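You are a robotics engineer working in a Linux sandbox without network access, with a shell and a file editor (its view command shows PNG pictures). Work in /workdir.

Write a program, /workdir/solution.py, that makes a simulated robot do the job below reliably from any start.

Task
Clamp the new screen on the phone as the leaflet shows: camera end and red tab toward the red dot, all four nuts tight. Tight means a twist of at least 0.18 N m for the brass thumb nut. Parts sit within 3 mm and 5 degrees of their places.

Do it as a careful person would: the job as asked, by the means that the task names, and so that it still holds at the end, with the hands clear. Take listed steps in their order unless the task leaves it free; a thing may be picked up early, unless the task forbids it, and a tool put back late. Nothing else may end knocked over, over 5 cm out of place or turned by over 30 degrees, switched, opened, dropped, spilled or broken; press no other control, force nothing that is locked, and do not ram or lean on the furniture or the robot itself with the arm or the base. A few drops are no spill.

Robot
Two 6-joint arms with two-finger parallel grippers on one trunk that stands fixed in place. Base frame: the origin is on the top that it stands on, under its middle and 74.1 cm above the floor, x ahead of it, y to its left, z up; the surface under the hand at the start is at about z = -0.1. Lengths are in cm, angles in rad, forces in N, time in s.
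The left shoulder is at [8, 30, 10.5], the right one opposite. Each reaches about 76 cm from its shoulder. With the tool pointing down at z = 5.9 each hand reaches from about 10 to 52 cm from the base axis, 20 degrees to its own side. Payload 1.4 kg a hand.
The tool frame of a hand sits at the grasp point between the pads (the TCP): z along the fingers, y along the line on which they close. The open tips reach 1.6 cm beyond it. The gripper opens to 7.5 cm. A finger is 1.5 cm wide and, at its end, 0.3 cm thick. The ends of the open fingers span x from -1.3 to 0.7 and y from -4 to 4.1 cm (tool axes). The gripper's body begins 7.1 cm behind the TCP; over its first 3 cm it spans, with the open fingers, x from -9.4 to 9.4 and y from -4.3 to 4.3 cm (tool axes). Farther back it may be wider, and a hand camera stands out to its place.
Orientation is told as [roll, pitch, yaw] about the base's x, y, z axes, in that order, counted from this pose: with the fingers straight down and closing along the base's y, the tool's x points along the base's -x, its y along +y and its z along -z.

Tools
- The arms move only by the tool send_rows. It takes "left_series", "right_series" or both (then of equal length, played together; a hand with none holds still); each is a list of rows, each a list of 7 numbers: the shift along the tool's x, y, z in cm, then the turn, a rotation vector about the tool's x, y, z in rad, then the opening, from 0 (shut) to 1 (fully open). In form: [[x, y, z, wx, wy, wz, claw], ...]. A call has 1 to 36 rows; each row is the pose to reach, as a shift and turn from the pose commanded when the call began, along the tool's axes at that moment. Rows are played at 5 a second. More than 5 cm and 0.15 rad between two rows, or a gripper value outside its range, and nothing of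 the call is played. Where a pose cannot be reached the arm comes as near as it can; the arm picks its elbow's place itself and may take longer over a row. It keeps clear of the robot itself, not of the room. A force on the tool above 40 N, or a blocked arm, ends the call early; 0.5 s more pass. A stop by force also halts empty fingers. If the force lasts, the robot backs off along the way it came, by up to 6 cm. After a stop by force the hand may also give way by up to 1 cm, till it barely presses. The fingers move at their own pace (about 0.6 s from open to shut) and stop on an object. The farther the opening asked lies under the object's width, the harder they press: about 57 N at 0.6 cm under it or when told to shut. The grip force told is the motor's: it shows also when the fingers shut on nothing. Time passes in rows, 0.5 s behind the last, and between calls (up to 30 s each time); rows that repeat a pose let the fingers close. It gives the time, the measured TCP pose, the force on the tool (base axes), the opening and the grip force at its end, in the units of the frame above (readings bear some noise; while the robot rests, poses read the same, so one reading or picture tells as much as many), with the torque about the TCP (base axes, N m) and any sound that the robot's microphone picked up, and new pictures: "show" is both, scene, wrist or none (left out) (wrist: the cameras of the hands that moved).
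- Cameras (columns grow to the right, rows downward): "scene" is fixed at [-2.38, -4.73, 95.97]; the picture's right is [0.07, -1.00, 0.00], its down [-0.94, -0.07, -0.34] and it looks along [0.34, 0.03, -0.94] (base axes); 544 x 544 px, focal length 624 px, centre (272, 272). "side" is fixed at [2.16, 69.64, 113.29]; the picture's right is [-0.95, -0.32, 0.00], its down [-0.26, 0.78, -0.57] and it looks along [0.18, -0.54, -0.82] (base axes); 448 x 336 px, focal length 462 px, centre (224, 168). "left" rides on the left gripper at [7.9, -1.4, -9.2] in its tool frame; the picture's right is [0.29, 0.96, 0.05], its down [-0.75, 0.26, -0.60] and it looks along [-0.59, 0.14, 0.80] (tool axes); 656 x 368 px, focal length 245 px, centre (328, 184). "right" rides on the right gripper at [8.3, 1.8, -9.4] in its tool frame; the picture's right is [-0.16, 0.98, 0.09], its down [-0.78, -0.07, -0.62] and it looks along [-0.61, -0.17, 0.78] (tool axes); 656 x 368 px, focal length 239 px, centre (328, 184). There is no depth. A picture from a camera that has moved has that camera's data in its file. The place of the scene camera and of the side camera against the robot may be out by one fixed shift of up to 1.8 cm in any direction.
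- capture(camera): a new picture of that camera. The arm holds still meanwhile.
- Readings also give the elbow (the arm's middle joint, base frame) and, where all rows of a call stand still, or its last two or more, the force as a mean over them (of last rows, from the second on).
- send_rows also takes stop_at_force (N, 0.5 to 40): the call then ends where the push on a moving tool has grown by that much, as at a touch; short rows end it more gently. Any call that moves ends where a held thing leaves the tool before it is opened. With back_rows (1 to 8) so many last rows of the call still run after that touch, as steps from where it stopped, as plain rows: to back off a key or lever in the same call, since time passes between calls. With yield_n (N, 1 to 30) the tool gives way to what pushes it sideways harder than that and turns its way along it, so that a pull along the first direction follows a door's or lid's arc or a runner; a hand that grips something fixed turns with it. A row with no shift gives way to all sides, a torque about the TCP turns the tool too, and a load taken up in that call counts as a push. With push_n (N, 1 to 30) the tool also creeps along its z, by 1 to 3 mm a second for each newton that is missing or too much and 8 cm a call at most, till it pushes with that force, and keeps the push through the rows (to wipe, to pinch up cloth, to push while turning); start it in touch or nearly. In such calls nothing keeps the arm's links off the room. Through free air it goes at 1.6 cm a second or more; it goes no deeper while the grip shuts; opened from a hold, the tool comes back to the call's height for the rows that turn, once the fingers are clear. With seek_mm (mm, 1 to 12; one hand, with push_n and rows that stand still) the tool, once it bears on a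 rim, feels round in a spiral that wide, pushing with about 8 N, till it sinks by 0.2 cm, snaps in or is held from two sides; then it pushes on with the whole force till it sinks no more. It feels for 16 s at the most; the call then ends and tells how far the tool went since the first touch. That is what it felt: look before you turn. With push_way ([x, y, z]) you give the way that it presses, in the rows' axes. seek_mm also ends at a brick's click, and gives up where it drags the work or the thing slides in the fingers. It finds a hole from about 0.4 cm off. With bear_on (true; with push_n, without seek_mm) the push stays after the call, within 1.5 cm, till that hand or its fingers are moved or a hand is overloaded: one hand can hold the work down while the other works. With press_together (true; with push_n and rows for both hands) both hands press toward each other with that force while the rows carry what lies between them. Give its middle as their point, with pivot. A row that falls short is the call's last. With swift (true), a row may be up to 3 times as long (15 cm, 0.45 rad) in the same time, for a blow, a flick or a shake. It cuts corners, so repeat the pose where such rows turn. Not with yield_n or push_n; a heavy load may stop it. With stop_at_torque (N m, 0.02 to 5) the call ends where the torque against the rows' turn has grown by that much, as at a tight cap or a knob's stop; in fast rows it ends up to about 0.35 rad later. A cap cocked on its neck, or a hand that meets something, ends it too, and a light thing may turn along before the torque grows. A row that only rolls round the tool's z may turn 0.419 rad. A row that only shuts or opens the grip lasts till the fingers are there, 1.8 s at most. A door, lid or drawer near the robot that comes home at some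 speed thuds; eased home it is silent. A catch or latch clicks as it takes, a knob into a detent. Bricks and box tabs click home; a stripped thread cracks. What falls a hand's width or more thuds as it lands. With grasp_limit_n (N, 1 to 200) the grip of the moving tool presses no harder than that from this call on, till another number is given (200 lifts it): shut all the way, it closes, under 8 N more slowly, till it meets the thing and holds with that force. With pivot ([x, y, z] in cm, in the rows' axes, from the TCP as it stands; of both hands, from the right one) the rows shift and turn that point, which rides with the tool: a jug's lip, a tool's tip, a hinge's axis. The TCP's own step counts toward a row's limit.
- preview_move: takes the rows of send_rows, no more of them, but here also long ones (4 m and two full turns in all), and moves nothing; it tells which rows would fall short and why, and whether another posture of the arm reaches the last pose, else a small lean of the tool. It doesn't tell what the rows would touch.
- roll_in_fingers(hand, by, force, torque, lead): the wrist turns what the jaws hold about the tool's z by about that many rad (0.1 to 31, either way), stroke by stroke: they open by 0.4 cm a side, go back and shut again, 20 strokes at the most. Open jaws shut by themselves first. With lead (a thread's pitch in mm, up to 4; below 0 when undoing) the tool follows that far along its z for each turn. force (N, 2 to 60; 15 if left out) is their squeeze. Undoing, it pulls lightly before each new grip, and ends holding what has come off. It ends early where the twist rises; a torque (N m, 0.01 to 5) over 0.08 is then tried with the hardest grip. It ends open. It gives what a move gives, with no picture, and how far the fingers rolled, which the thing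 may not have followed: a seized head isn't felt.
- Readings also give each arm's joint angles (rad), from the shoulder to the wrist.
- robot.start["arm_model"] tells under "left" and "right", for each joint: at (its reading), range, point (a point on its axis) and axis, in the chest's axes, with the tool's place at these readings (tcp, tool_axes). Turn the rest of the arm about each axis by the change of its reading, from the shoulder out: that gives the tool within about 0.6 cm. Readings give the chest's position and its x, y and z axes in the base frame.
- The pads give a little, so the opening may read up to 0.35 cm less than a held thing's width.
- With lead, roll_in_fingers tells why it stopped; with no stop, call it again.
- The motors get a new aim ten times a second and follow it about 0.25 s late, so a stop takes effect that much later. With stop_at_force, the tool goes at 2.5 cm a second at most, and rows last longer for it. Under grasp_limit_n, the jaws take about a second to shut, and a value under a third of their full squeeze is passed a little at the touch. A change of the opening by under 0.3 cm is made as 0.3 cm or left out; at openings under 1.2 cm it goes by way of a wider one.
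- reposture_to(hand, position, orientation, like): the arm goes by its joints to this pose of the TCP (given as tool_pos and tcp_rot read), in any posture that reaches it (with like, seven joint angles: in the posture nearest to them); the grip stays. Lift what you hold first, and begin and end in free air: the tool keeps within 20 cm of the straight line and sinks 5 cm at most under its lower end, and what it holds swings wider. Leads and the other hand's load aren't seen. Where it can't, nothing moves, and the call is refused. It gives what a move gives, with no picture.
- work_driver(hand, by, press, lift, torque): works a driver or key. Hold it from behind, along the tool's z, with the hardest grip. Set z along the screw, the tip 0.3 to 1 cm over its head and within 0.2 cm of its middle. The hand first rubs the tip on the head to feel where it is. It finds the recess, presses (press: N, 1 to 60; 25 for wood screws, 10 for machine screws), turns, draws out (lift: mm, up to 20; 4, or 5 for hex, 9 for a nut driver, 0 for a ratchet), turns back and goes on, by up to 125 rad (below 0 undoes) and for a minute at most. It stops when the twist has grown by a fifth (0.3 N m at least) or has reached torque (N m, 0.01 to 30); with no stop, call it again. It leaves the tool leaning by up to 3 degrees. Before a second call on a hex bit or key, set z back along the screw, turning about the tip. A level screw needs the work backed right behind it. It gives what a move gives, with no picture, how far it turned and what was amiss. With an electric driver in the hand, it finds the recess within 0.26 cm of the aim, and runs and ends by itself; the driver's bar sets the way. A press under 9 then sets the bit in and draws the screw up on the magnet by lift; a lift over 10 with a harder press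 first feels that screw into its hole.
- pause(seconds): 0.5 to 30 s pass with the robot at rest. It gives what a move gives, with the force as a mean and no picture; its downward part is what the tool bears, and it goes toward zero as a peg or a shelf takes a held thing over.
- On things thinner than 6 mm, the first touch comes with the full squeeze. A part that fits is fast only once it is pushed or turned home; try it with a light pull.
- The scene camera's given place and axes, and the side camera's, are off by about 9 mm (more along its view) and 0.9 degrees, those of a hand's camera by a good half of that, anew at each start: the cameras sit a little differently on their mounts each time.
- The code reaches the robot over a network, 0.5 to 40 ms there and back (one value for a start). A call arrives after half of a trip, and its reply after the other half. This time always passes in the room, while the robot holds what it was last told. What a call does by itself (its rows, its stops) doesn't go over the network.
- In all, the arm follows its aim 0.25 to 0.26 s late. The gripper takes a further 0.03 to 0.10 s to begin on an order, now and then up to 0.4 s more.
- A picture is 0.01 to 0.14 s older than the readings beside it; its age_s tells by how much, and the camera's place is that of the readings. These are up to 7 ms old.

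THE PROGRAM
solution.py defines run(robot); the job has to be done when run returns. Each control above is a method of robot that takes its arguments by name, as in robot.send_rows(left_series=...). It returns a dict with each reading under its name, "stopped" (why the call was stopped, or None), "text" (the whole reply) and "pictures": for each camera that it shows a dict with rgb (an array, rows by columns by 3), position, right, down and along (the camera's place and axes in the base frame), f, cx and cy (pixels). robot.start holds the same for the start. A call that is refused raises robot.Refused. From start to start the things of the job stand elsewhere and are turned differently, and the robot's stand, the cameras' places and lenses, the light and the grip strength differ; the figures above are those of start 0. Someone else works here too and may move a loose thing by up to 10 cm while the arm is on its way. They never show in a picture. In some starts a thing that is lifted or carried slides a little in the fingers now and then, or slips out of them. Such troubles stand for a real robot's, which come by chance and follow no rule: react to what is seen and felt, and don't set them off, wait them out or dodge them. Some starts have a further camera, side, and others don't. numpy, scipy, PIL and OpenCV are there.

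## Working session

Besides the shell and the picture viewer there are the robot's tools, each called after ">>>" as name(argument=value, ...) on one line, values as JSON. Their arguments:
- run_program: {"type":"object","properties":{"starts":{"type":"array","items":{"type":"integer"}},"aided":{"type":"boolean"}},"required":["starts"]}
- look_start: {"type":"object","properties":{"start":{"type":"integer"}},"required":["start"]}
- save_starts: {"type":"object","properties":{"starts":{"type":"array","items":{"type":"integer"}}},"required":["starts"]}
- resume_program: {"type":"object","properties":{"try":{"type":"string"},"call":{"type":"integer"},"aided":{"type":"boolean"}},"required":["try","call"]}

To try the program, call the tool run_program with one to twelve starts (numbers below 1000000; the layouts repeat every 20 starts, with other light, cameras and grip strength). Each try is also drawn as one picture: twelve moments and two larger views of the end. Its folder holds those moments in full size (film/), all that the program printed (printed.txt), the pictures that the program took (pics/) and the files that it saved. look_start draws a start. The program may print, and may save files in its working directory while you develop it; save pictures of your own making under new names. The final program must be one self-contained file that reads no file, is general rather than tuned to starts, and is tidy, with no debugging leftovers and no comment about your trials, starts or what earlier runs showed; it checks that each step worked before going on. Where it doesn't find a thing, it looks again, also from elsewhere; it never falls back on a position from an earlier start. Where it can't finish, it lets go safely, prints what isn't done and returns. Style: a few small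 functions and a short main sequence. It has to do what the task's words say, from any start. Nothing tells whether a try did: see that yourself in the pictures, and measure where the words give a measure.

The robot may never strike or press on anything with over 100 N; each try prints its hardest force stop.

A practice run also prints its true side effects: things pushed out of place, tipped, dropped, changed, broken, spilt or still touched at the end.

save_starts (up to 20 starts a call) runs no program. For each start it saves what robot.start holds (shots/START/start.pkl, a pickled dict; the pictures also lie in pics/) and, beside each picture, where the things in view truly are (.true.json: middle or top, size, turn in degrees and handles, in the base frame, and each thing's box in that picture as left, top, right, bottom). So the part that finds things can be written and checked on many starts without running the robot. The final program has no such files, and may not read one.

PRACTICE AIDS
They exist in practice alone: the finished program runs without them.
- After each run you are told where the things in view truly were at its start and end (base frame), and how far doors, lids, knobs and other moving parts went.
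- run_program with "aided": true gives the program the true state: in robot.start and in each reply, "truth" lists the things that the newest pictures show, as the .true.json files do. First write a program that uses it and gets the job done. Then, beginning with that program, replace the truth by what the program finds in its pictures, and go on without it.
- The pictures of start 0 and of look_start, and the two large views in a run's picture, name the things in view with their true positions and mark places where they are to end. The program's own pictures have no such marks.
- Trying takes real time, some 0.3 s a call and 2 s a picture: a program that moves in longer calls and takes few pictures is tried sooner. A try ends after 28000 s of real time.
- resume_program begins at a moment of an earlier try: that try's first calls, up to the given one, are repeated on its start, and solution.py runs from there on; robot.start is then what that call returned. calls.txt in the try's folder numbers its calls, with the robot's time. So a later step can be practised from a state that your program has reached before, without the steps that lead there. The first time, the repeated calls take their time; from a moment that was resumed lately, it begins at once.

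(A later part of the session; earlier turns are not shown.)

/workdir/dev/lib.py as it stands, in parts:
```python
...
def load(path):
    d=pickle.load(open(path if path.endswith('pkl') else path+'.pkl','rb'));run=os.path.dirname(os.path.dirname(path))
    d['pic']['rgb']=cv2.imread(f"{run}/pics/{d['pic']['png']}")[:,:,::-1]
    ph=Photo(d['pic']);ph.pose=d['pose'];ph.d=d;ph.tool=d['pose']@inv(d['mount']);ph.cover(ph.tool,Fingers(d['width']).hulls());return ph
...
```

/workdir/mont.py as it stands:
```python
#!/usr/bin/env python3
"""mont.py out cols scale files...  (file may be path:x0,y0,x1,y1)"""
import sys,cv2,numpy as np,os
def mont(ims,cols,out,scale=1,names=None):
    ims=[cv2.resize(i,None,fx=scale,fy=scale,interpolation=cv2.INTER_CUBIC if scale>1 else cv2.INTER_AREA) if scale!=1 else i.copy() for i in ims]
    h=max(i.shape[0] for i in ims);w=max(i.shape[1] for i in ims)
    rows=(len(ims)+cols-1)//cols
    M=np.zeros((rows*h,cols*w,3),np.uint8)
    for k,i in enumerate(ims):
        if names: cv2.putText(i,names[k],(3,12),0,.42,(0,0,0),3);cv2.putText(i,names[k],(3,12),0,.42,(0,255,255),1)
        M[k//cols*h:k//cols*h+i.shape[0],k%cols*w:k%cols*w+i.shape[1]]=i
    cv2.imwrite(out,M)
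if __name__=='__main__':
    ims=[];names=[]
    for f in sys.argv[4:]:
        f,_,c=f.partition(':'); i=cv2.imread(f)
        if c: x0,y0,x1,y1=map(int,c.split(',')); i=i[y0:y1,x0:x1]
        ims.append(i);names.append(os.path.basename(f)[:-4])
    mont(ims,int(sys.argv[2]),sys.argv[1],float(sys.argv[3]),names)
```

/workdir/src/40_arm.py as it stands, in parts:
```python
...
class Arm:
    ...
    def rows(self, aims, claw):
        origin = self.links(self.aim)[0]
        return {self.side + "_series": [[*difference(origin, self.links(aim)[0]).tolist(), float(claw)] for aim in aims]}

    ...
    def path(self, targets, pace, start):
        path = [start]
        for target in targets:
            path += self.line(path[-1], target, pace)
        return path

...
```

>>> run_program(starts=[156,157,158,159,160,161,162,163,164,165,166,167])

```text
start 156: the program ran to its end; ended at 1766 s after 1313 calls; force stops 0; side effects: none; picture: runs/056_start156/film.png
truly, at the start (base frame, cm): press base middle [27.0, 7.2, 2.1], turned -88.0 degrees; screenless phone middle [27.3, 22.1, 1.1], turned -175.0 degrees; red-tabbed screen middle [25.6, 32.6, 0.9], turned -148.0 degrees; orange press pad middle [38.0, 33.7, -0.3], turned -96.0 degrees; press plate middle [41.8, 9.6, 0.8], turned -90.0 degrees; white stop sleeve middle [13.9, 2.3, 0.5], turned 145.0 degrees; white stop sleeve middle [42.0, 23.4, 0.5], turned 2.0 degrees; white stop sleeve middle [27.8, -10.1, 0.5], turned -7.0 degrees; white stop sleeve middle [33.1, -8.4, 0.5], turned 109.0 degrees; brass thumb nut middle [35.7, -12.9, -0.1], turned 146.0 degrees; brass thumb nut middle [12.7, 15.5, -0.1], turned 106.0 degrees; brass thumb nut middle [27.6, -16.5, -0.1],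 turned -159.0 degrees; brass thumb nut middle [19.0, -20.5, -0.1], turned 87.0 degrees; green button middle [31.0, 47.3, -0.3], turned -44.0 degrees; screen press leaflet middle [60.7, 8.5, 12.3], turned -85.0 degrees; lamp lens middle [40.5, 56.6, -0.2], turned -61.0 degrees
truly, at the end (base frame, cm): press base middle [27.0, 7.2, 2.1], turned -88.0 degrees; screenless phone middle [27.0, 7.2, 1.6], turned -88.0 degrees; orange press pad middle [27.1, 7.2, 2.7], turned 92.0 degrees; press plate middle [27.1, 7.2, 4.8], turned -88.0 degrees; white stop sleeve middle [22.3, 12.0, 1.9], turned -84.0 degrees; white stop sleeve middle [22.7, 2.1, 1.9], turned -65.0 degrees; white stop sleeve middle [31.8, 2.4, 1.9], turned -171.0 degrees; brass thumb nut middle [31.4, 12.3, 4.8], turned -157.0 degrees; brass thumb nut middle [31.7, 2.4, 4.8], turned 74.0 degrees; brass thumb nut middle [22.3, 12.0, 4.8], turned -18.0 degrees; brass thumb nut middle [22.6, 2.1, 4.8], turned 125.0 degrees; charge gauge middle [25.3, 47.9, 0.7], turned -85.0 degrees; corner guard middle [20.4, 51.4, 0.2], turned -71.0 degrees; corner guard middle [15.1, 46.7, 0.2], turned -34.0 degrees; corner guard middle [13.3, 51.7, 0.2], turned -40.0 degrees; green button middle [31.0, 47.3, -0.3], turned -44.0 degrees
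The screen is clamped; the nuts are tight at 0.37 0.31 0.51 0.42 N m.

start 157: the program ran to its end; ended at 1439 s after 955 calls; force stops 0; side effects: none; picture: runs/056_start157/film.png
truly, at the start (base frame, cm): press base middle [17.2, -2.1, 2.1], turned 14.0 degrees; screenless phone middle [27.9, 13.2, 1.0], turned 179.0 degrees; red-tabbed screen middle [26.5, 23.5, 0.7], turned -176.0 degrees; orange press pad middle [40.7, 17.3, -0.4], turned -80.0 degrees; press plate middle [39.8, -1.1, 0.8], turned -52.0 degrees; white stop sleeve middle [13.7, -21.7, 0.5], turned 74.0 degrees; white stop sleeve middle [35.4, -15.7, 0.5], turned -49.0 degrees; white stop sleeve middle [25.7, -33.5, 0.5], turned -175.0 degrees; white stop sleeve middle [18.8, -19.0, 0.5], turned 19.0 degrees; brass thumb nut middle [25.7, -24.2, -0.2], turned 142.0 degrees; brass thumb nut middle [32.0, -20.3, -0.2], turned 110.0 degrees; brass thumb nut middle [47.3, -28.9, -0.2], turned -77.0 degrees; brass thumb nut middle [41.7, -24.2, -0.2], turned -100.0 degrees; green button middle [35.1, 33.6, -0.4], turned -43.0 degrees; charge gauge middle [25.5, 39.4, 0.5], turned -83.0 degrees; lamp lens middle [42.2, 50.0, -0.4], turned -115.0 degrees
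truly, at the end (base frame, cm): press base middle [17.2, -2.1, 2.1], turned 14.0 degrees; screenless phone middle [17.2, -2.1, 1.5], turned 14.0 degrees; red-tabbed screen middle [17.3, -2.1, 2.0], turned 14.0 degrees; orange press pad middle [17.1, -2.0, 2.7], turned 14.0 degrees; press plate middle [17.2, -2.2, 4.9], turned -166.0 degrees; white stop sleeve middle [21.1, 3.8, 1.9], turned -92.0 degrees; white stop sleeve middle [13.3, -8.0, 1.9], turned 175.0 degrees; white stop sleeve middle [11.1, 1.3, 1.9], turned 123.0 degrees; brass thumb nut middle [21.1, 3.7, 5.0], turned -76.0 degrees; brass thumb nut middle [23.4, -5.5, 5.0], turned -85.0 degrees; brass thumb nut middle [11.1, 1.3, 4.9], turned -10.0 degrees; brass thumb nut middle [13.3, -7.9, 4.9], turned 17.0 degrees; corner guard middle [13.1, 40.6, 0.1], turned -111.0 degrees; charge gauge middle [25.5, 39.4, 0.5], turned -83.0 degrees; corner guard middle [18.7, 31.7, 0.1], turned -139.0 degrees; green button middle [35.1, 33.6, -0.4], turned -43.0 degrees
Trying again, as the right arm was stopped (out of reach).
Trying again, as the right arm was stopped (out of reach).
The screen is clamped; the nuts are tight at 0.35 0.37 0.47 0.35 N m.

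start 158: the program ran to its end; ended at 1855 s after 1434 calls; force stops 0; side effects: none; picture: runs/056_start158/film.png
truly, at the start (base frame, cm): press base middle [31.7, 10.4, 2.9], turned -87.0 degrees; screenless phone middle [29.5, 28.5, 1.8], turned 180.0 degrees; red-tabbed screen middle [26.7, 37.2, 1.6], turned 174.0 degrees; orange press pad middle [43.9, 37.4, 0.5], turned -47.0 degrees; press plate middle [47.1, 12.6, 1.6], turned 92.0 degrees; white stop sleeve middle [21.7, 11.2, 1.3], turned 65.0 degrees; white stop sleeve middle [16.1, 22.7, 1.3], turned -25.0 degrees; white stop sleeve middle [34.8, -8.7, 1.3], turned 52.0 degrees; white stop sleeve middle [38.5, -19.6, 1.3], turned -98.0 degrees; brass thumb nut middle [17.8, -1.1, 0.6], turned 98.0 degrees; brass thumb nut middle [47.6, -16.3, 0.6], turned 176.0 degrees; brass thumb nut middle [19.9, -9.7, 0.6], turned -83.0 degrees; brass thumb nut middle [35.8, -13.8, 0.6], turned -7.0 degrees; green button middle [41.0, 52.0, 0.4], turned -51.0 degrees; screen press leaflet middle [64.5, 14.2, 12.5], turned -84.0 degrees; charge gauge middle [28.4, 53.7, 1.3], turned -84.0 degrees
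truly, at the end (base frame, cm): press base middle [31.6, 10.4, 2.9], turned -87.0 degrees; screenless phone middle [31.6, 10.4, 2.4], turned -87.0 degrees; red-tabbed screen middle [31.6, 10.5, 2.9], turned -87.0 degrees; orange press pad middle [31.6, 10.5, 3.5], turned -87.0 degrees; press plate middle [31.7, 10.5, 5.7], turned 93.0 degrees; white stop sleeve middle [26.7, 15.3, 2.7], turned -157.0 degrees; white stop sleeve middle [36.1, 15.8, 2.7], turned -132.0 degrees; white stop sleeve middle [36.6, 5.6, 2.7], turned 34.0 degrees; brass thumb nut middle [36.6, 5.6, 5.7], turned 2.0 degrees; brass thumb nut middle [36.1, 15.8, 5.8], turned -103.0 degrees; brass thumb nut middle [27.2, 5.1, 5.8], turned -93.0 degrees; brass thumb nut middle [26.7, 15.3, 5.8], turned -125.0 degrees; corner guard middle [22.8, 52.0, 1.0], turned -109.0 degrees; charge gauge middle [28.4, 53.7, 1.3], turned -84.0 degrees; corner guard middle [13.9, 55.4, 1.0], turned -79.0 degrees; torch block middle [33.7, 57.8, 0.8], turned 149.0 degrees
Trying again, as the right arm was stopped (stopped in row 6 (right hand): the held thing left the tool; the commanded pose is now the measured one).
Trying again, as the nut lies another way round.
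Trying again, as the nut lies another way round.
The screen is clamped; the nuts are tight at 0.57 0.47 0.39 0.47 N m.

start 159: the program ran to its end; ended at 1909 s after 2073 calls; force stops 0; side effects: none; picture: runs/056_start159/film.png
truly, at the start (base frame, cm): press base middle [22.6, 9.9, 2.6], turned -92.0 degrees; screenless phone middle [21.0, 25.5, 1.5], turned -178.0 degrees; red-tabbed screen middle [22.2, 34.7, 1.3], turned 167.0 degrees; orange press pad middle [37.6, 26.8, 0.2], turned -65.0 degrees; press plate middle [36.9, 8.7, 1.3], turned -98.0 degrees; white stop sleeve middle [23.1, -9.3, 1.0], turned 68.0 degrees; white stop sleeve middle [12.3, -9.4, 1.0], turned 97.0 degrees; white stop sleeve middle [10.1, 6.2, 1.0], turned -10.0 degrees; white stop sleeve middle [7.3, -7.2, 1.0], turned -166.0 degrees; brass thumb nut middle [29.5, -4.2, 0.3], turned -138.0 degrees; brass thumb nut middle [13.8, -5.2, 0.3], turned 97.0 degrees; brass thumb nut middle [20.8, -3.8, 0.3], turned -164.0 degrees; brass thumb nut middle [34.5, -7.0, 0.3], turned 161.0 degrees; green button middle [34.4, 45.0, 0.2], turned -77.0 degrees; torch block middle [37.3, 53.1, 0.4], turned -165.0 degrees; screen press leaflet middle [54.8, 6.8, 12.2], turned -93.0 degrees
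truly, at the end (base frame, cm): press base middle [22.6, 10.0, 2.6], turned -92.0 degrees; screenless phone middle [22.6, 10.0, 2.1], turned -92.0 degrees; red-tabbed screen middle [22.6, 10.0, 2.6], turned -92.0 degrees; orange press pad middle [22.5, 9.9, 3.2], turned -92.0 degrees; press plate middle [22.7, 10.0, 5.4], turned -92.0 degrees; white stop sleeve middle [27.1, 4.6, 2.4], turned -94.0 degrees; white stop sleeve middle [18.0, 15.2, 2.4], turned 138.0 degrees; white stop sleeve middle [27.4, 14.9, 2.4], turned -6.0 degrees; white stop sleeve middle [17.7, 5.0, 2.4], turned -33.0 degrees; brass thumb nut middle [18.1, 15.2, 5.4], turned 128.0 degrees; brass thumb nut middle [27.1, 4.7, 5.4], turned 63.0 degrees; brass thumb nut middle [27.4, 14.9, 5.4], turned 162.0 degrees; brass thumb nut middle [17.7, 5.0, 5.4], turned 129.0 degrees; corner guard middle [12.4, 50.7, 0.7], turned -110.0 degrees; green button middle [34.4, 45.0, 0.2], turned -77.0 degrees; corner guard middle [16.4, 61.7, 0.7], turned -67.0 degrees
Trying again, as the left arm was stopped (stopped in row 17 (left hand): the held thing left the tool; the commanded pose is now the measured one).
Trying again, as the phone needs another grip.
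Trying again, as the screen needs another grip.
Trying again, as the left arm was stopped (stopped in row 10 (left hand): the held thing left the tool; the commanded pose is now the measured one).
Trying again, as the screen needs another grip.
Trying again, as the left arm was stopped (out of reach).
Trying again, as the left arm was stopped (stopped in row 10 (left hand): the held thing left the tool; the commanded pose is now the measured one).
Trying again, as the left arm was stopped (out of reach).
Trying again, as the sleeve is not where it was.
Trying again, as the left arm was stopped (out of reach).
Trying again, as the left arm was stopped (out of reach).
Trying again, as the left arm was stopped (stopped in row 6 (left hand): the held thing left the tool; the commanded pose is now the measured one).
Trying again, as the right arm was stopped (stopped in row 5 (right hand): the held thing left the tool; the commanded pose is now the measured one).
Trying again, as the nut is not where it was.
Trying again, as the nut is not where it was.
Trying again, as the nut is not where it was.
Trying again, as the nut does not go in.
The screen is clamped; the nuts are tight at 0.43 0.34 0.55 0.40 N m.

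start 160: the program ran to its end; ended at 1639 s after 1101 calls; force stops 0; side effects: none; picture: runs/056_start160/film.png
truly, at the start (base frame, cm): press base middle [24.8, 5.1, 2.5], turned -131.0 degrees; screenless phone middle [24.7, 23.9, 1.7], turned -179.0 degrees; red-tabbed screen middle [22.8, 32.3, 1.5], turned -166.0 degrees; orange press pad middle [42.3, 21.8, 0.3], turned -59.0 degrees; press plate middle [43.1, 4.3, 1.3], turned -94.0 degrees; white stop sleeve middle [19.5, -18.3, 1.1], turned 99.0 degrees; white stop sleeve middle [36.3, -24.1, 1.1], turned 125.0 degrees; white stop sleeve middle [27.9, -14.1, 1.1], turned -25.0 degrees; white stop sleeve middle [49.7, -13.3, 1.1], turned 177.0 degrees; brass thumb nut middle [36.5, -11.2, 0.5], turned 141.0 degrees; brass thumb nut middle [44.7, -13.9, 0.5], turned 37.0 degrees; brass thumb nut middle [61.8, -15.3, 0.5], turned 41.0 degrees; brass thumb nut middle [44.7, -9.6, 0.5], turned 28.0 degrees; screen press leaflet middle [60.7, 11.3, 12.9], turned -77.0 degrees; charge gauge middle [20.6, 48.8, 1.2], turned -78.0 degrees; torch block middle [24.4, 52.5, 0.6], turned -156.0 degrees
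truly, at the end (base frame, cm): press base middle [24.8, 5.1, 2.5], turned -131.0 degrees; screenless phone middle [24.8, 5.2, 2.0], turned -131.0 degrees; red-tabbed screen middle [24.8, 5.2, 2.5], turned -131.0 degrees; orange press pad middle [24.7, 5.0, 3.1], turned -131.0 degrees; press plate middle [24.8, 5.1, 5.0], turned -132.0 degrees; white stop sleeve middle [31.1, 5.9, 2.3], turned -170.0 degrees; white stop sleeve middle [18.6, 4.5, 2.3], turned 105.0 degrees; white stop sleeve middle [25.0, -1.1, 2.3], turned 68.0 degrees; white stop sleeve middle [24.6, 11.4, 2.3], turned 66.0 degrees; brass thumb nut middle [25.0, -1.2, 5.1], turned -70.0 degrees; brass thumb nut middle [31.0, 5.9, 5.1], turned 110.0 degrees; brass thumb nut middle [24.6, 11.4, 5.1], turned 154.0 degrees; brass thumb nut middle [18.5, 4.4, 5.1], turned 168.0 degrees; charge gauge middle [20.6, 48.8, 1.2], turned -78.0 degrees; red fuse middle [19.6, 53.9, 1.2], turned -78.0 degrees; corner guard middle [16.4, 49.5, 0.9], turned -50.0 degrees
The screen is clamped; the nuts are tight at 0.41 0.32 0.41 0.37 N m.

start 161: the program ran to its end; ended at 1988 s after 1624 calls; force stops 0; side effects: none; picture: runs/056_start161/film.png
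truly, at the start (base frame, cm): press base middle [31.4, 12.2, 2.4], turned -77.0 degrees; screenless phone middle [27.2, 28.8, 1.3], turned -167.0 degrees; red-tabbed screen middle [22.9, 37.0, 1.1], turned 167.0 degrees; orange press pad middle [43.4, 33.6, -0.1], turned -95.0 degrees; press plate middle [45.6, 16.2, 1.1], turned 103.0 degrees; white stop sleeve middle [24.4, -7.0, 0.8], turned -97.0 degrees; white stop sleeve middle [14.6, -1.1, 0.8], turned -116.0 degrees; white stop sleeve middle [30.9, -11.8, 0.8], turned -110.0 degrees; white stop sleeve middle [21.2, 0.8, 0.8], turned -34.0 degrees; brass thumb nut middle [13.3, -22.8, 0.1], turned -146.0 degrees; brass thumb nut middle [15.3, 8.8, 0.1], turned -155.0 degrees; brass thumb nut middle [26.6, -19.6, 0.1], turned -22.0 degrees; brass thumb nut middle [41.3, -6.4, 0.1], turned -29.0 degrees; screen press leaflet middle [62.7, 17.6, 12.1], turned -79.0 degrees; charge gauge middle [23.1, 53.3, 0.8], turned -79.0 degrees; torch block middle [27.3, 57.0, 0.2], turned 167.0 degrees
truly, at the end (base frame, cm): press base middle [31.4, 12.2, 2.4], turned -77.0 degrees; screenless phone middle [31.3, 12.3, 1.9], turned -77.0 degrees; red-tabbed screen middle [31.4, 12.2, 2.3], turned -77.0 degrees; orange press pad middle [31.5, 12.2, 3.0], turned 102.0 degrees; press plate middle [31.5, 12.3, 5.2], turned 103.0 degrees; white stop sleeve middle [37.1, 8.2, 2.2], turned -138.0 degrees; white stop sleeve middle [25.6, 16.2, 2.2], turned -173.0 degrees; white stop sleeve middle [27.9, 6.1, 2.2], turned -11.0 degrees; white stop sleeve middle [34.9, 18.3, 2.2], turned -76.0 degrees; brass thumb nut middle [27.9, 6.2, 5.2], turned -111.0 degrees; brass thumb nut middle [37.1, 8.2, 5.2], turned 7.0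 degrees; brass thumb nut middle [25.6, 16.2, 5.2], turned 53.0 degrees; brass thumb nut middle [34.9, 18.3, 5.2], turned 5.0 degrees; charge gauge middle [23.1, 53.3, 0.8], turned -79.0 degrees; corner guard middle [17.5, 55.9, 0.4], turned -36.0 degrees; corner guard middle [11.1, 50.7, 0.4], turned -90.0 degrees
Trying again, as the sleeve is not where it was.
The screen is clamped; the nuts are tight at 0.45 0.40 0.37 0.37 N m.

start 162: the program ran to its end; ended at 1630 s after 1220 calls; force stops 0; side effects: none; picture: runs/056_start162/film.png
truly, at the start (base frame, cm): press base middle [22.5, 12.9, 2.3], turned 6.0 degrees; screenless phone middle [33.2, 26.7, 1.0], turned 163.0 degrees; red-tabbed screen middle [32.8, 39.0, 0.8], turned -178.0 degrees; orange press pad middle [46.8, 29.2, -0.3], turned -94.0 degrees; press plate middle [43.4, 7.3, 0.9], turned -92.0 degrees; white stop sleeve middle [30.8, -0.5, 0.6], turned 125.0 degrees; white stop sleeve middle [26.7, -15.9, 0.6], turned -115.0 degrees; white stop sleeve middle [39.1, -21.2, 0.6], turned -179.0 degrees; white stop sleeve middle [22.3, -3.2, 0.6], turned -42.0 degrees; brass thumb nut middle [15.8, -20.6, -0.1], turned 10.0 degrees; brass thumb nut middle [38.2, -9.8, -0.1], turned 55.0 degrees; brass thumb nut middle [45.8, -8.6, -0.1], turned 93.0 degrees; brass thumb nut middle [52.0, -15.0, -0.1], turned 40.0 degrees; corner guard middle [30.7, 51.7, 0.2], turned -89.0 degrees; charge gauge middle [36.3, 54.1, 0.5], turned -95.0 degrees; torch block middle [40.4, 55.8, -0.1], turned -162.0 degrees
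truly, at the end (base frame, cm): press base middle [22.5, 12.9, 2.3], turned 5.0 degrees; screenless phone middle [22.6, 12.9, 1.7], turned 5.0 degrees; red-tabbed screen middle [22.5, 12.9, 2.2], turned 5.0 degrees; orange press pad middle [22.5, 12.9, 2.9], turned -174.0 degrees; press plate middle [22.5, 12.9, 5.2], turned 5.0 degrees; white stop sleeve middle [16.6, 17.4, 2.1], turned -165.0 degrees; white stop sleeve middle [28.3, 8.4, 2.1], turned -22.0 degrees; white stop sleeve middle [17.7, 7.5, 2.1], turned -34.0 degrees; white stop sleeve middle [27.4, 18.4, 2.1], turned 74.0 degrees; brass thumb nut middle [17.6, 7.5, 5.3], turned 2.0 degrees; brass thumb nut middle [16.7, 17.4, 5.3], turned 26.0 degrees; brass thumb nut middle [28.4, 8.5, 5.3], turned -154.0 degrees; brass thumb nut middle [27.4, 18.4, 5.2], turned 154.0 degrees; corner guard middle [30.7, 51.7, 0.2], turned -89.0 degrees; corner guard middle [29.1, 58.2, 0.2], turned -130.0 degrees; charge gauge middle [36.3, 54.1, 0.5], turned -95.0 degrees
Trying again, as the nut is not where it was.
The screen is clamped; the nuts are tight at 0.69 0.39 0.57 0.38 N m.

start 163: the program ran to its end; ended at 1878 s after 1146 calls; force stops 0; side effects: none; picture: runs/056_start163/film.png
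truly, at the start (base frame, cm): press base middle [26.0, 5.3, 2.8], turned 3.0 degrees; screenless phone middle [31.1, 18.4, 1.6], turned 167.0 degrees; red-tabbed screen middle [31.8, 27.7, 1.4], turned 178.0 degrees; orange press pad middle [41.6, 29.5, 0.3], turned -89.0 degrees; press plate middle [44.8, 3.3, 1.4], turned -88.0 degrees; white stop sleeve middle [44.4, -7.7, 1.1], turned 171.0 degrees; white stop sleeve middle [42.9, 14.9, 1.1], turned 130.0 degrees; white stop sleeve middle [25.5, -16.9, 1.1], turned -153.0 degrees; white stop sleeve middle [39.0, -23.2, 1.1], turned -105.0 degrees; brass thumb nut middle [12.0, -17.7, 0.4], turned 29.0 degrees; brass thumb nut middle [20.2, 16.1, 0.4], turned 121.0 degrees; brass thumb nut middle [32.7, -7.5, 0.4], turned 79.0 degrees; brass thumb nut middle [26.5, -6.4, 0.4], turned -107.0 degrees; green button middle [37.0, 45.4, 0.2], turned -40.0 degrees; torch block middle [44.3, 45.2, 0.5], turned 149.0 degrees; charge gauge middle [32.1, 45.9, 1.1], turned -91.0 degrees
truly, at the end (base frame, cm): press base middle [26.0, 5.3, 2.8], turned 3.0 degrees; screenless phone middle [26.0, 5.2, 2.3], turned 3.0 degrees; red-tabbed screen middle [26.0, 5.2, 2.8], turned 3.0 degrees; orange press pad middle [26.1, 5.3, 3.4], turned 3.0 degrees; press plate middle [26.1, 5.2, 5.7], turned 4.0 degrees; white stop sleeve middle [31.8, 0.6, 2.6], turned -110.0 degrees; white stop sleeve middle [31.2, 10.5, 2.6], turned -157.0 degrees; white stop sleeve middle [21.0, 0.0, 2.6], turned 137.0 degrees; white stop sleeve middle [20.5, 9.9, 2.6], turned -136.0 degrees; brass thumb nut middle [20.9, 0.0, 5.8], turned -167.0 degrees; brass thumb nut middle [31.2, 10.5, 5.8], turned 51.0 degrees; brass thumb nut middle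 [31.7, 0.6, 5.8], turned 172.0 degrees; brass thumb nut middle [20.4, 9.9, 5.8], turned 35.0 degrees; corner guard middle [26.7, 49.2, 0.7], turned -60.0 degrees; corner guard middle [27.4, 43.6, 0.7], turned -47.0 degrees; charge gauge middle [32.1, 45.9, 1.1], turned -91.0 degrees
Trying again, as the left arm was stopped (stopped in row 5 (left hand): the held thing left the tool; the commanded pose is now the measured one).
Trying again, as the fingers get no hold of the phone.
Trying again, as the fingers get no hold of the phone.
Trying again, as the fingers get no hold of the phone.
Trying again, as the phone needs another grip.
Trying again, as something holds the right arm back.
Trying again, as something holds the left arm back.
Trying again, as the sleeve is not where it was.
Trying again, as the left arm was stopped (stopped in row 6 (left hand): the held thing left the tool; the commanded pose is now the measured one).
Trying again, as the nut does not go in.
The screen is clamped; the nuts are tight at 0.45 0.41 0.35 0.53 N m.

start 164: the program ran to its end; ended at 1851 s after 1250 calls; force stops 0; side effects: none; picture: runs/056_start164/film.png
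truly, at the start (base frame, cm): press base middle [18.8, 11.7, 1.9], turned 155.0 degrees; screenless phone middle [26.7, 25.3, 1.0], turned 172.0 degrees; red-tabbed screen middle [27.3, 34.0, 0.8], turned 164.0 degrees; orange press pad middle [36.6, 28.0, -0.3], turned -92.0 degrees; press plate middle [40.6, 6.9, 0.7], turned -93.0 degrees; white stop sleeve middle [32.8, -0.5, 0.4], turned -89.0 degrees; white stop sleeve middle [15.4, -8.2, 0.4], turned 61.0 degrees; white stop sleeve middle [28.5, -9.2, 0.4], turned -157.0 degrees; white stop sleeve middle [22.3, -10.5, 0.4], turned 89.0 degrees; brass thumb nut middle [30.2, -16.6, -0.2], turned -91.0 degrees; brass thumb nut middle [38.5, -5.9, -0.2], turned 18.0 degrees; brass thumb nut middle [27.2, -4.9, -0.2], turned 44.0 degrees; brass thumb nut middle [33.8, -11.7, -0.2], turned 31.0 degrees; green button middle [35.7, 45.5, -0.3], turned -91.0 degrees; torch block middle [36.4, 50.6, 0.0], turned 144.0 degrees; screen press leaflet middle [57.4, 6.8, 12.4], turned -93.0 degrees
truly, at the end (base frame, cm): press base middle [18.5, 11.5, 1.9], turned 157.0 degrees; screenless phone middle [18.5, 11.5, 1.4], turned 156.0 degrees; red-tabbed screen middle [18.5, 11.4, 1.8], turned 157.0 degrees; orange press pad middle [18.5, 11.5, 2.4], turned -24.0 degrees; press plate middle [18.5, 11.5, 4.4], turned -23.0 degrees; white stop sleeve middle [16.0, 17.2, 1.7], turned -178.0 degrees; white stop sleeve middle [21.1, 5.7, 1.7], turned -10.0 degrees; white stop sleeve middle [24.5, 13.5, 1.7], turned 136.0 degrees; white stop sleeve middle [12.6, 9.3, 1.7], turned 42.0 degrees; brass thumb nut middle [21.1, 5.7, 4.4], turned 70.0 degrees; brass thumb nut middle [12.5, 9.4, 4.4], turned 94.0 degrees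; brass thumb nut middle [15.9, 17.2, 4.4], turned -179.0 degrees; brass thumb nut middle [24.5, 13.5, 4.4], turned 132.0 degrees; corner guard middle [24.1, 47.4, 0.2], turned -92.0 degrees; corner guard middle [22.4, 53.3, 0.2], turned -151.0 degrees; charge gauge middle [27.9, 51.4, 0.5], turned -93.0 degrees
The screen is clamped; the nuts are tight at 0.41 0.40 0.37 0.37 N m.

start 165: the program ran to its end; ended at 1820 s after 1224 calls; force stops 0; side effects: none; picture: runs/056_start165/film.png
truly, at the start (base frame, cm): press base middle [24.9, 3.8, 2.2], turned 16.0 degrees; screenless phone middle [24.4, 22.9, 1.2], turned -178.0 degrees; red-tabbed screen middle [20.0, 30.7, 1.0], turned -163.0 degrees; orange press pad middle [35.2, 30.2, -0.1], turned -67.0 degrees; press plate middle [42.8, 6.2, 1.0], turned -78.0 degrees; white stop sleeve middle [25.7, -28.3, 0.7], turned -138.0 degrees; white stop sleeve middle [40.4, 17.7, 0.7], turned -92.0 degrees; white stop sleeve middle [39.6, -15.4, 0.7], turned -94.0 degrees; white stop sleeve middle [48.3, -18.2, 0.7], turned 38.0 degrees; brass thumb nut middle [40.5, -22.7, 0.0], turned -53.0 degrees; brass thumb nut middle [19.7, -11.9, 0.0], turned 107.0 degrees; brass thumb nut middle [12.2, -4.1, 0.0], turned 113.0 degrees; brass thumb nut middle [31.0, -4.6, 0.0], turned -174.0 degrees; screen press leaflet middle [59.0, 12.8, 11.7], turned -79.0 degrees; torch block middle [26.2, 52.2, 0.2], turned 161.0 degrees; lamp lens middle [38.1, 56.4, -0.1], turned -123.0 degrees
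truly, at the end (base frame, cm): press base middle [24.9, 3.8, 2.2], turned 16.0 degrees; screenless phone middle [25.0, 3.8, 1.7], turned 16.0 degrees; red-tabbed screen middle [24.9, 3.8, 2.2], turned 16.0 degrees; orange press pad middle [25.1, 3.7, 2.8], turned 16.0 degrees; press plate middle [24.9, 3.8, 4.9], turned 16.0 degrees; white stop sleeve middle [28.5, 9.5, 2.1], turned 174.0 degrees; white stop sleeve middle [18.9, 6.8, 2.1], turned 35.0 degrees; white stop sleeve middle [31.0, 0.7, 2.1], turned 29.0 degrees; brass thumb nut middle [18.9, 6.9, 5.0], turned -103.0 degrees; brass thumb nut middle [21.3, -2.0, 5.0], turned 35.0 degrees; brass thumb nut middle [31.0, 0.7, 5.0], turned -39.0 degrees; brass thumb nut middle [28.5, 9.6, 5.0], turned 102.0 degrees; charge gauge middle [20.2, 46.8, 0.7], turned -78.0 degrees; corner guard middle [14.1, 50.2, 0.4], turned -56.0 degrees; green button middle [25.3, 48.0, -0.2], turned -60.0 degrees; charging board middle [17.8, 58.2, 1.3], turned -78.0 degrees
The screen is clamped; the nuts are tight at 0.39 0.35 0.42 0.47 N m.

start 166: the program ran to its end; ended at 1563 s after 1139 calls; force stops 0; side effects: none; picture: runs/056_start166/film.png
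truly, at the start (base frame, cm): press base middle [28.2, 2.4, 2.4], turned -107.0 degrees; screenless phone middle [51.3, 25.6, -0.3], turned -101.0 degrees; red-tabbed screen middle [33.4, 30.3, 1.0], turned 171.0 degrees; orange press pad middle [32.2, 21.3, 1.4], turned 179.0 degrees; press plate middle [44.2, 2.1, 1.1], turned -103.0 degrees; white stop sleeve middle [10.3, -13.0, 0.7], turned 29.0 degrees; white stop sleeve middle [55.3, -25.1, 0.7], turned -69.0 degrees; white stop sleeve middle [23.9, -18.7, 0.7], turned -136.0 degrees; white stop sleeve middle [26.0, -11.7, 0.7], turned -13.0 degrees; brass thumb nut middle [21.1, -16.1, 0.1], turned 178.0 degrees; brass thumb nut middle [11.9, 8.1, 0.1], turned 130.0 degrees; brass thumb nut middle [15.2, -0.6, 0.1], turned 72.0 degrees; brass thumb nut middle [27.5, -23.1, 0.1], turned -47.0 degrees; green button middle [47.2, 39.6, -0.2], turned -80.0 degrees; charge gauge middle [39.3, 44.7, 0.7], turned -103.0 degrees; corner guard middle [29.1, 40.0, 0.4], turned -108.0 degrees
truly, at the end (base frame, cm): press base middle [28.2, 2.4, 2.4], turned -107.0 degrees; screenless phone middle [28.1, 2.4, 1.9], turned -107.0 degrees; red-tabbed screen middle [28.2, 2.4, 2.4], turned -107.0 degrees; orange press pad middle [28.1, 2.5, 3.0], turned 73.0 degrees; press plate middle [28.2, 2.4, 5.3], turned -107.0 degrees; white stop sleeve middle [21.9, -1.3, 2.2], turned 104.0 degrees; white stop sleeve middle [31.4, -4.0, 2.2], turned -154.0 degrees; white stop sleeve middle [34.5, 6.2, 2.2], turned 75.0 degrees; brass thumb nut middle [31.4, -4.1, 5.4], turned 77.0 degrees; brass thumb nut middle [25.0, 8.9, 5.4], turned 53.0 degrees; brass thumb nut middle [22.0, -1.3, 5.4], turned -93.0 degrees; brass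 thumb nut middle [34.4, 6.1, 5.4], turned -104.0 degrees; corner guard middle [28.2, 54.5, 0.4], turned -108.0 degrees; corner guard middle [29.1, 40.0, 0.4], turned -108.0 degrees; corner guard middle [29.9, 61.7, 0.4], turned -47.0 degrees; charge gauge middle [39.3, 44.7, 0.7], turned -103.0 degrees
The screen is clamped; the nuts are tight at 0.40 0.35 0.39 0.45 N m.

start 167: the program ran to its end; ended at 1944 s after 1346 calls; force stops 0; side effects: none; picture: runs/056_start167/film.png
truly, at the start (base frame, cm): press base middle [29.5, -9.8, 2.4], turned 162.0 degrees; screenless phone middle [35.2, 19.0, 1.3], turned 157.0 degrees; red-tabbed screen middle [32.3, 30.0, 1.1], turned 179.0 degrees; orange press pad middle [48.2, 26.5, -0.1], turned -101.0 degrees; press plate middle [45.9, 2.5, 1.1], turned -100.0 degrees; white stop sleeve middle [23.8, -23.1, 0.8], turned -166.0 degrees; white stop sleeve middle [30.8, 3.5, 0.8], turned 14.0 degrees; white stop sleeve middle [21.6, 14.8, 0.8], turned -146.0 degrees; white stop sleeve middle [52.3, 13.6, 0.8], turned 144.0 degrees; brass thumb nut middle [41.9, -16.6, 0.1], turned 92.0 degrees; brass thumb nut middle [18.9, -25.8, 0.1], turned -142.0 degrees; brass thumb nut middle [37.8, -28.6, 0.1], turned 179.0 degrees; brass thumb nut middle [39.3, -21.6, 0.1], turned -39.0 degrees; charge gauge middle [36.9, 46.0, 0.8], turned -95.0 degrees; corner guard middle [32.5, 44.9, 0.5], turned -120.0 degrees; green button middle [49.6, 44.1, -0.1], turned -100.0 degrees
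truly, at the end (base frame, cm): press base middle [29.5, -9.8, 2.4], turned 162.0 degrees; screenless phone middle [29.4, -9.7, 1.8], turned 162.0 degrees; red-tabbed screen middle [29.4, -9.7, 2.3], turned 162.0 degrees; orange press pad middle [29.5, -9.8, 3.0], turned 161.0 degrees; press plate middle [29.4, -9.7, 5.2], turned -18.0 degrees; white stop sleeve middle [35.8, -6.9, 2.2], turned 110.0 degrees; white stop sleeve middle [32.9, -15.8, 2.2], turned -52.0 degrees; white stop sleeve middle [26.1, -3.7, 2.2], turned -75.0 degrees; brass thumb nut middle [23.1, -12.6, 5.2], turned -117.0 degrees; brass thumb nut middle [35.8, -6.9, 5.2], turned 114.0 degrees; brass thumb nut middle [32.9, -15.8, 5.2], turned -21.0 degrees; brass thumb nut middle [26.0, -3.7, 5.2], turned 168.0 degrees; corner guard middle [23.4, 54.8, 0.5], turned -89.0 degrees; corner guard middle [32.5, 44.9, 0.5], turned -120.0 degrees; corner guard middle [32.2, 53.1, 0.5], turned -110.0 degrees; corner guard middle [31.6, 57.7, 0.5], turned -82.0 degrees
Trying again, as the nut does not go in.
Trying again, as the nut is not where it was.
Trying again, as the right arm was stopped (stopped in row 6 (right hand): the held thing left the tool; the commanded pose is now the measured one).
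Trying again, as the nut lies another way round.
Trying again, as the nut lies another way round.
The screen is clamped; the nuts are tight at 0.38 0.33 0.49 0.46 N m.
```

```bash
cd /workdir && cat dev/before_plate.py && python3 dev/before_plate.py runs/056_start156 runs/056_start157 runs/056_start158 runs/056_start165 runs/056_start166 runs/056_start167; ls runs/056_start156 runs/056_start156/film
```

```text
import sys,glob,os,cv2,numpy as np
fs=[]
for run in sys.argv[1:]:
    P=sorted(glob.glob(f'/workdir/runs/{run}/pics/*.png'),key=lambda f:int(os.path.basename(f).split('_')[0]))
    def orange(f):
        h=cv2.cvtColor(cv2.imread(f),cv2.COLOR_BGR2HSV); m=((h[...,0]>5)&(h[...,0]<17)&(h[...,1]>130)&(h[...,2]>110)).astype(np.uint8)
        return cv2.erode(m[150:],np.ones((15,15))).sum()
    last=max(i for i,f in enumerate(P) if 'scene' in f and orange(f)>0)
    hand=[f for f in P[last:] if 'scene' not in f and cv2.erode(((lambda h:(h[...,0]>5)&(h[...,0]<17)&(h[...,1]>130)&(h[...,2]>110))(cv2.cvtColor(cv2.imread(f),cv2.COLOR_BGR2HSV))).astype(np.uint8),np.ones((65,65))).sum()>1500]
    out=f'/workdir/v/{run}.png'; cv2.imwrite(out,cv2.imread(hand[-2] if len(hand)>1 else P[last])); fs.append(out); print(run,hand[-2:])
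os.system('/workdir/mont.py /workdir/v/m.png 2 1 '+' '.join(fs))
runs/056_start156:
calls.txt
film
film.png
pics
printed.txt
solution.py

runs/056_start156/film:
00_0s.png
01_51s.png
02_119s.png
03_181s.png
04_336s.png
05_460s.png
06_611s.png
07_804s.png
08_1107s.png
09_1293s.png
10_1511s.png
11_1766s.pngTraceback (most recent call last):
  File "/workdir/dev/before_plate.py", line 8, in <module>
    last=max(i for i,f in enumerate(P) if 'scene' in f and orange(f)>0)
ValueError: max() iterable argument is empty
```

```bash
cd /workdir && python3 dev/before_plate.py 056_start156 056_start157 056_start158 056_start165 056_start166 056_start167
```

```text
056_start156 ['/workdir/runs/056_start156/pics/536_left.png', '/workdir/runs/056_start156/pics/538_left.png']
056_start157 []
056_start158 ['/workdir/runs/056_start158/pics/541_left.png']
056_start165 ['/workdir/runs/056_start165/pics/389_left.png', '/workdir/runs/056_start165/pics/391_left.png']
056_start166 ['/workdir/runs/056_start166/pics/477_left.png', '/workdir/runs/056_start166/pics/484_left.png']
056_start167 ['/workdir/runs/056_start167/pics/384_left.png', '/workdir/runs/056_start167/pics/386_left.png']
```

View /workdir/v/m.png

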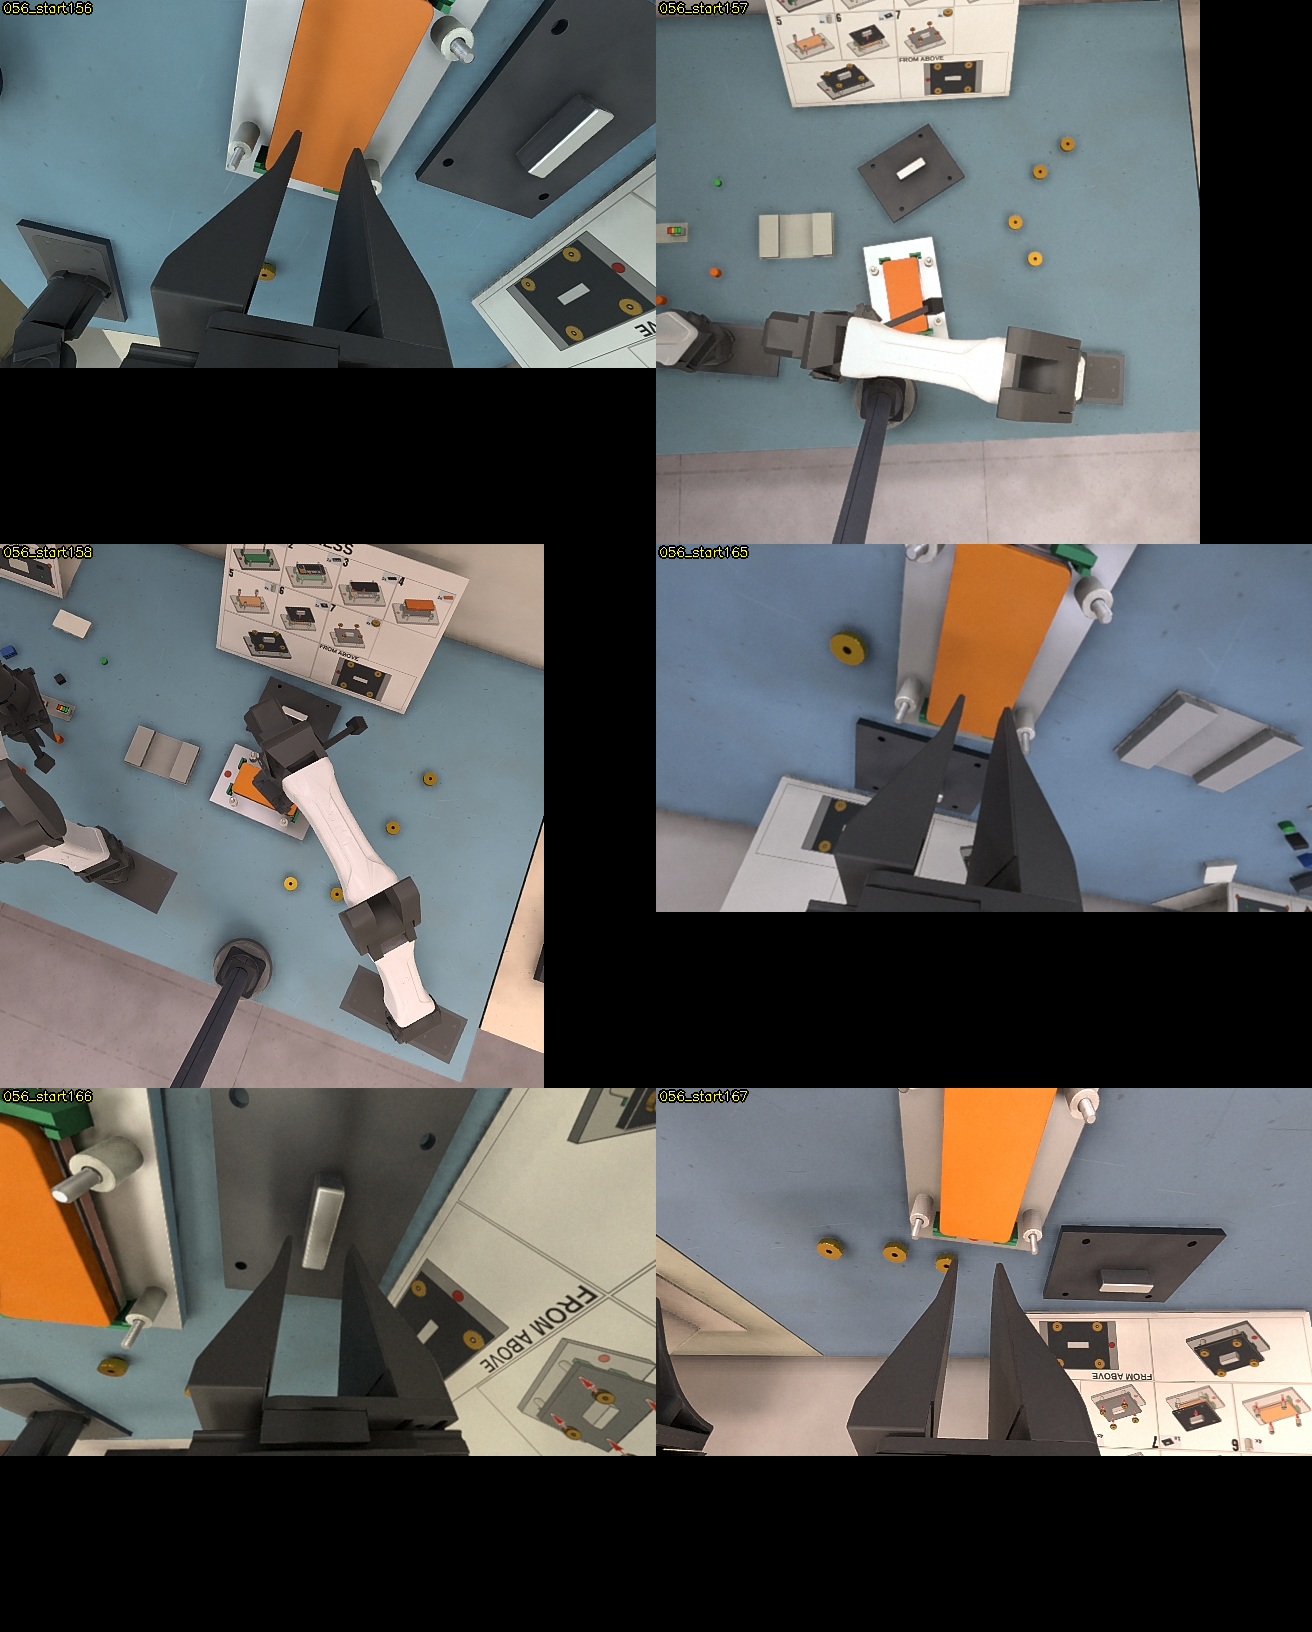

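```bash
cd /workdir && ls runs/056_start156/pics | head -5; cat runs/056_start156/pics/536_left.json; cat > dev/hidden.py <<'EOF'
import sys,glob,os,cv2,json,numpy as np
# usage: RUN x y z ...  -> crops of the last hand pictures showing that point while the pad is still in view
a=sys.argv[1:]; rows=[]
for i in range(0,len(a),4):
    run=a[i]; p=np.array(list(map(float,a[i+1:i+4])))
    P=sorted(glob.glob(f'/workdir/runs/{run}/pics/*.png'),key=lambda f:int(os.path.basename(f).split('_')[0]))
    got=[]
    for f in P:
        if 'scene' in f or 'side' in f or not os.path.exists(f[:-4]+'.json'): continue
        j=json.load(open(f[:-4]+'.json')); d=p-np.array(j['position']); z=d@j['along']
        if z<3 or np.linalg.norm(d)>24: continue
        u,v=j['cx']+j['f']*(d@j['right'])/z, j['cy']+j['f']*(d@j['down'])/z
        if not(70<u<586 and 60<v<300): continue
        im=cv2.imread(f); c=cv2.getRectSubPix(im,(140,120),(u,v))
        h=cv2.cvtColor(c,cv2.COLOR_BGR2HSV); m=((h[...,0]>5)&(h[...,0]<17)&(h[...,1]>130)&(h[...,2]>110)).astype(np.uint8)
        H=cv2.cvtColor(im,cv2.COLOR_BGR2HSV); M=((H[...,0]>5)&(H[...,0]<17)&(H[...,1]>130)&(H[...,2]>110)).astype(np.uint8)
        if cv2.erode(M,np.ones((55,55))).sum()<200: continue
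        c=cv2.resize(c,None,fx=2,fy=2); cv2.putText(c,run[-3:]+' '+os.path.basename(f),(2,14),0,0.5,(0,255,255),1); got.append(c)
    got=got[-4:]; got+= [np.zeros((240,280,3),np.uint8)]*(4-len(got)); rows.append(np.hstack(got))
cv2.imwrite('/workdir/v/m.png',np.vstack(rows))
EOF
python3 dev/hidden.py 056_start156 31.4 12.3 1.9 056_start157 23.4 -5.5 1.9 056_start158 27.2 5.1 2.7 056_start165 21.3 -2.0 2.1 056_start166 25.0 8.9 2.2 056_start167 23.1 -12.6 2.2
```

```text
000_left.json
000_left.png
000_right.json
000_right.png
000_scene.json
{"position": [25.12, 14.37, 17.8], "right": [0.9389, 0.3403, -0.052], "down": [0.2797, -0.6664, 0.691], "along": [0.2006, -0.6634, -0.7209], "f": 290.5, "cx": 328.0, "cy": 184.0, "age_s": 0.027}
```

View /workdir/v/m.png

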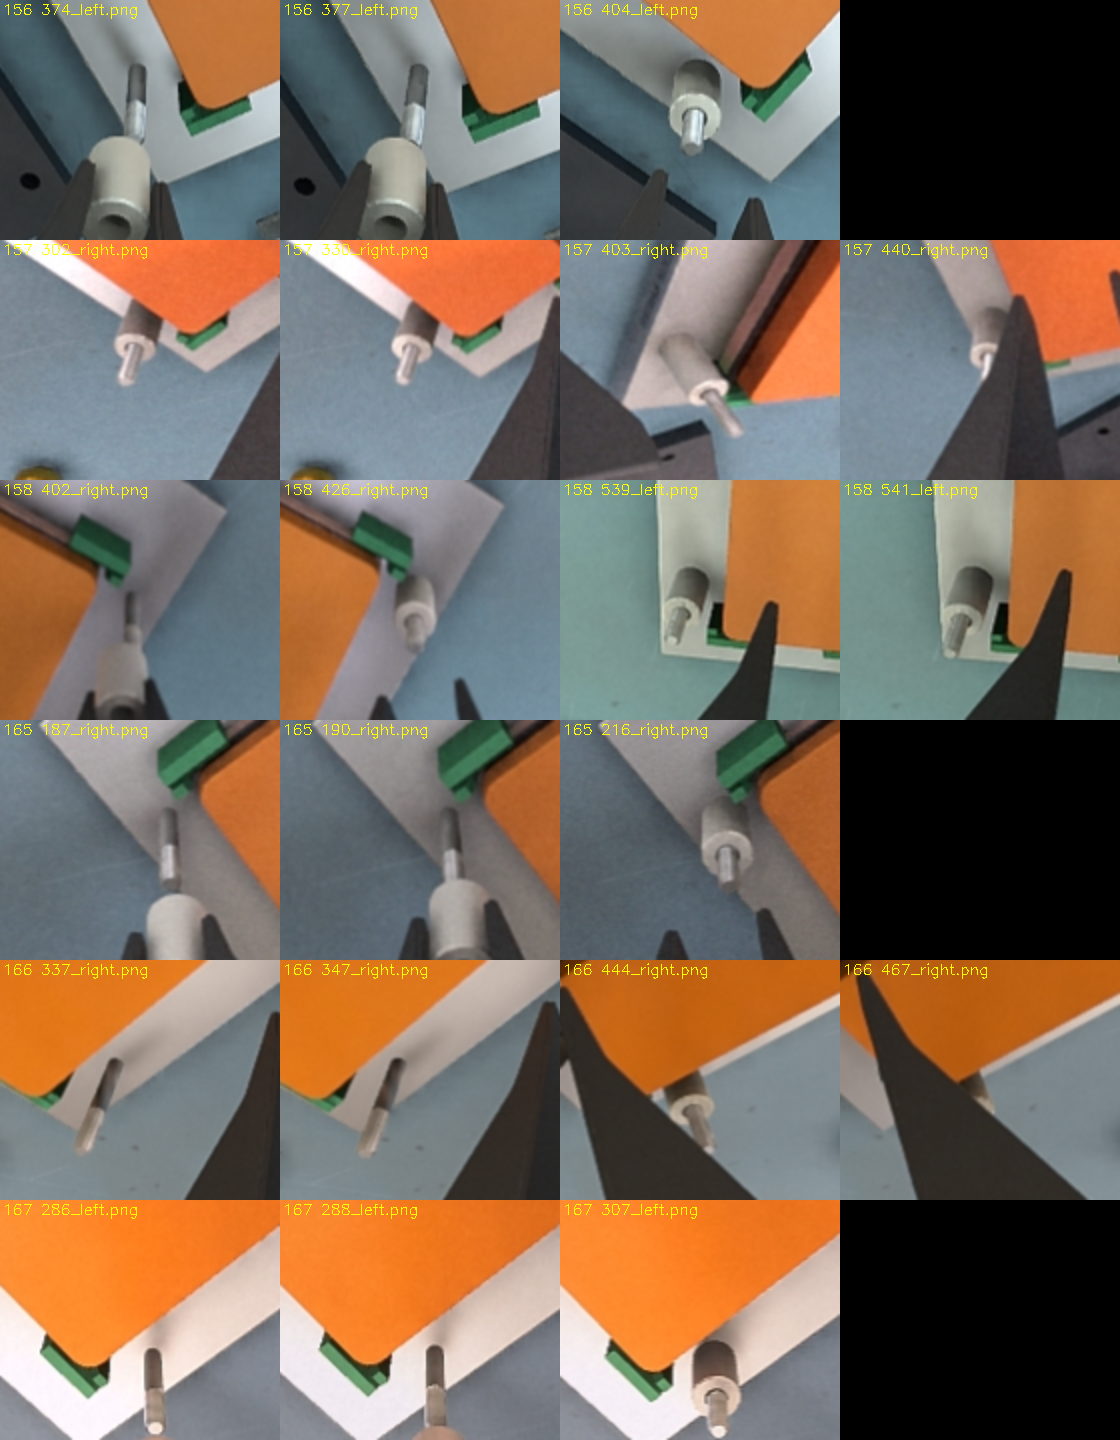

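```bash
cd /workdir && ls runs/056_start156/pics/*.png | xargs -n1 basename | sort -n | head -45 | tr '\n' ' '; ./mont.py v/m.png 4 0.6 $(ls runs/056_start156/pics/*.png | awk -F/ '{split($NF,a,"_"); if (a[1]+0>55 && a[1]+0<125) print a[1]+0, $0}' | sort -n | cut -d' ' -f2 | tail -16)
```

```text
000_left.png 000_right.png 000_scene.png 000_side.png 004_scene.png 005_scene.png 006_scene.png 007_right.png 009_right.png 012_right.png 015_right.png 016_left.png 020_left.png 022_left.png 025_left.png 026_scene.png 029_scene.png 030_scene.png 033_left.png 035_left.png 040_left.png 052_scene.png 056_right.png 059_right.png 066_right.png 069_right.png 071_right.png 082_right.png 086_right.png 087_scene.png 089_scene.png 091_left.png 093_left.png 098_left.png 111_scene.png 244_right.png 246_right.png 251_right.png 253_right.png 257_right.png 264_right.png 267_right.png 268_scene.png 272_left.png 274_left.png 
```

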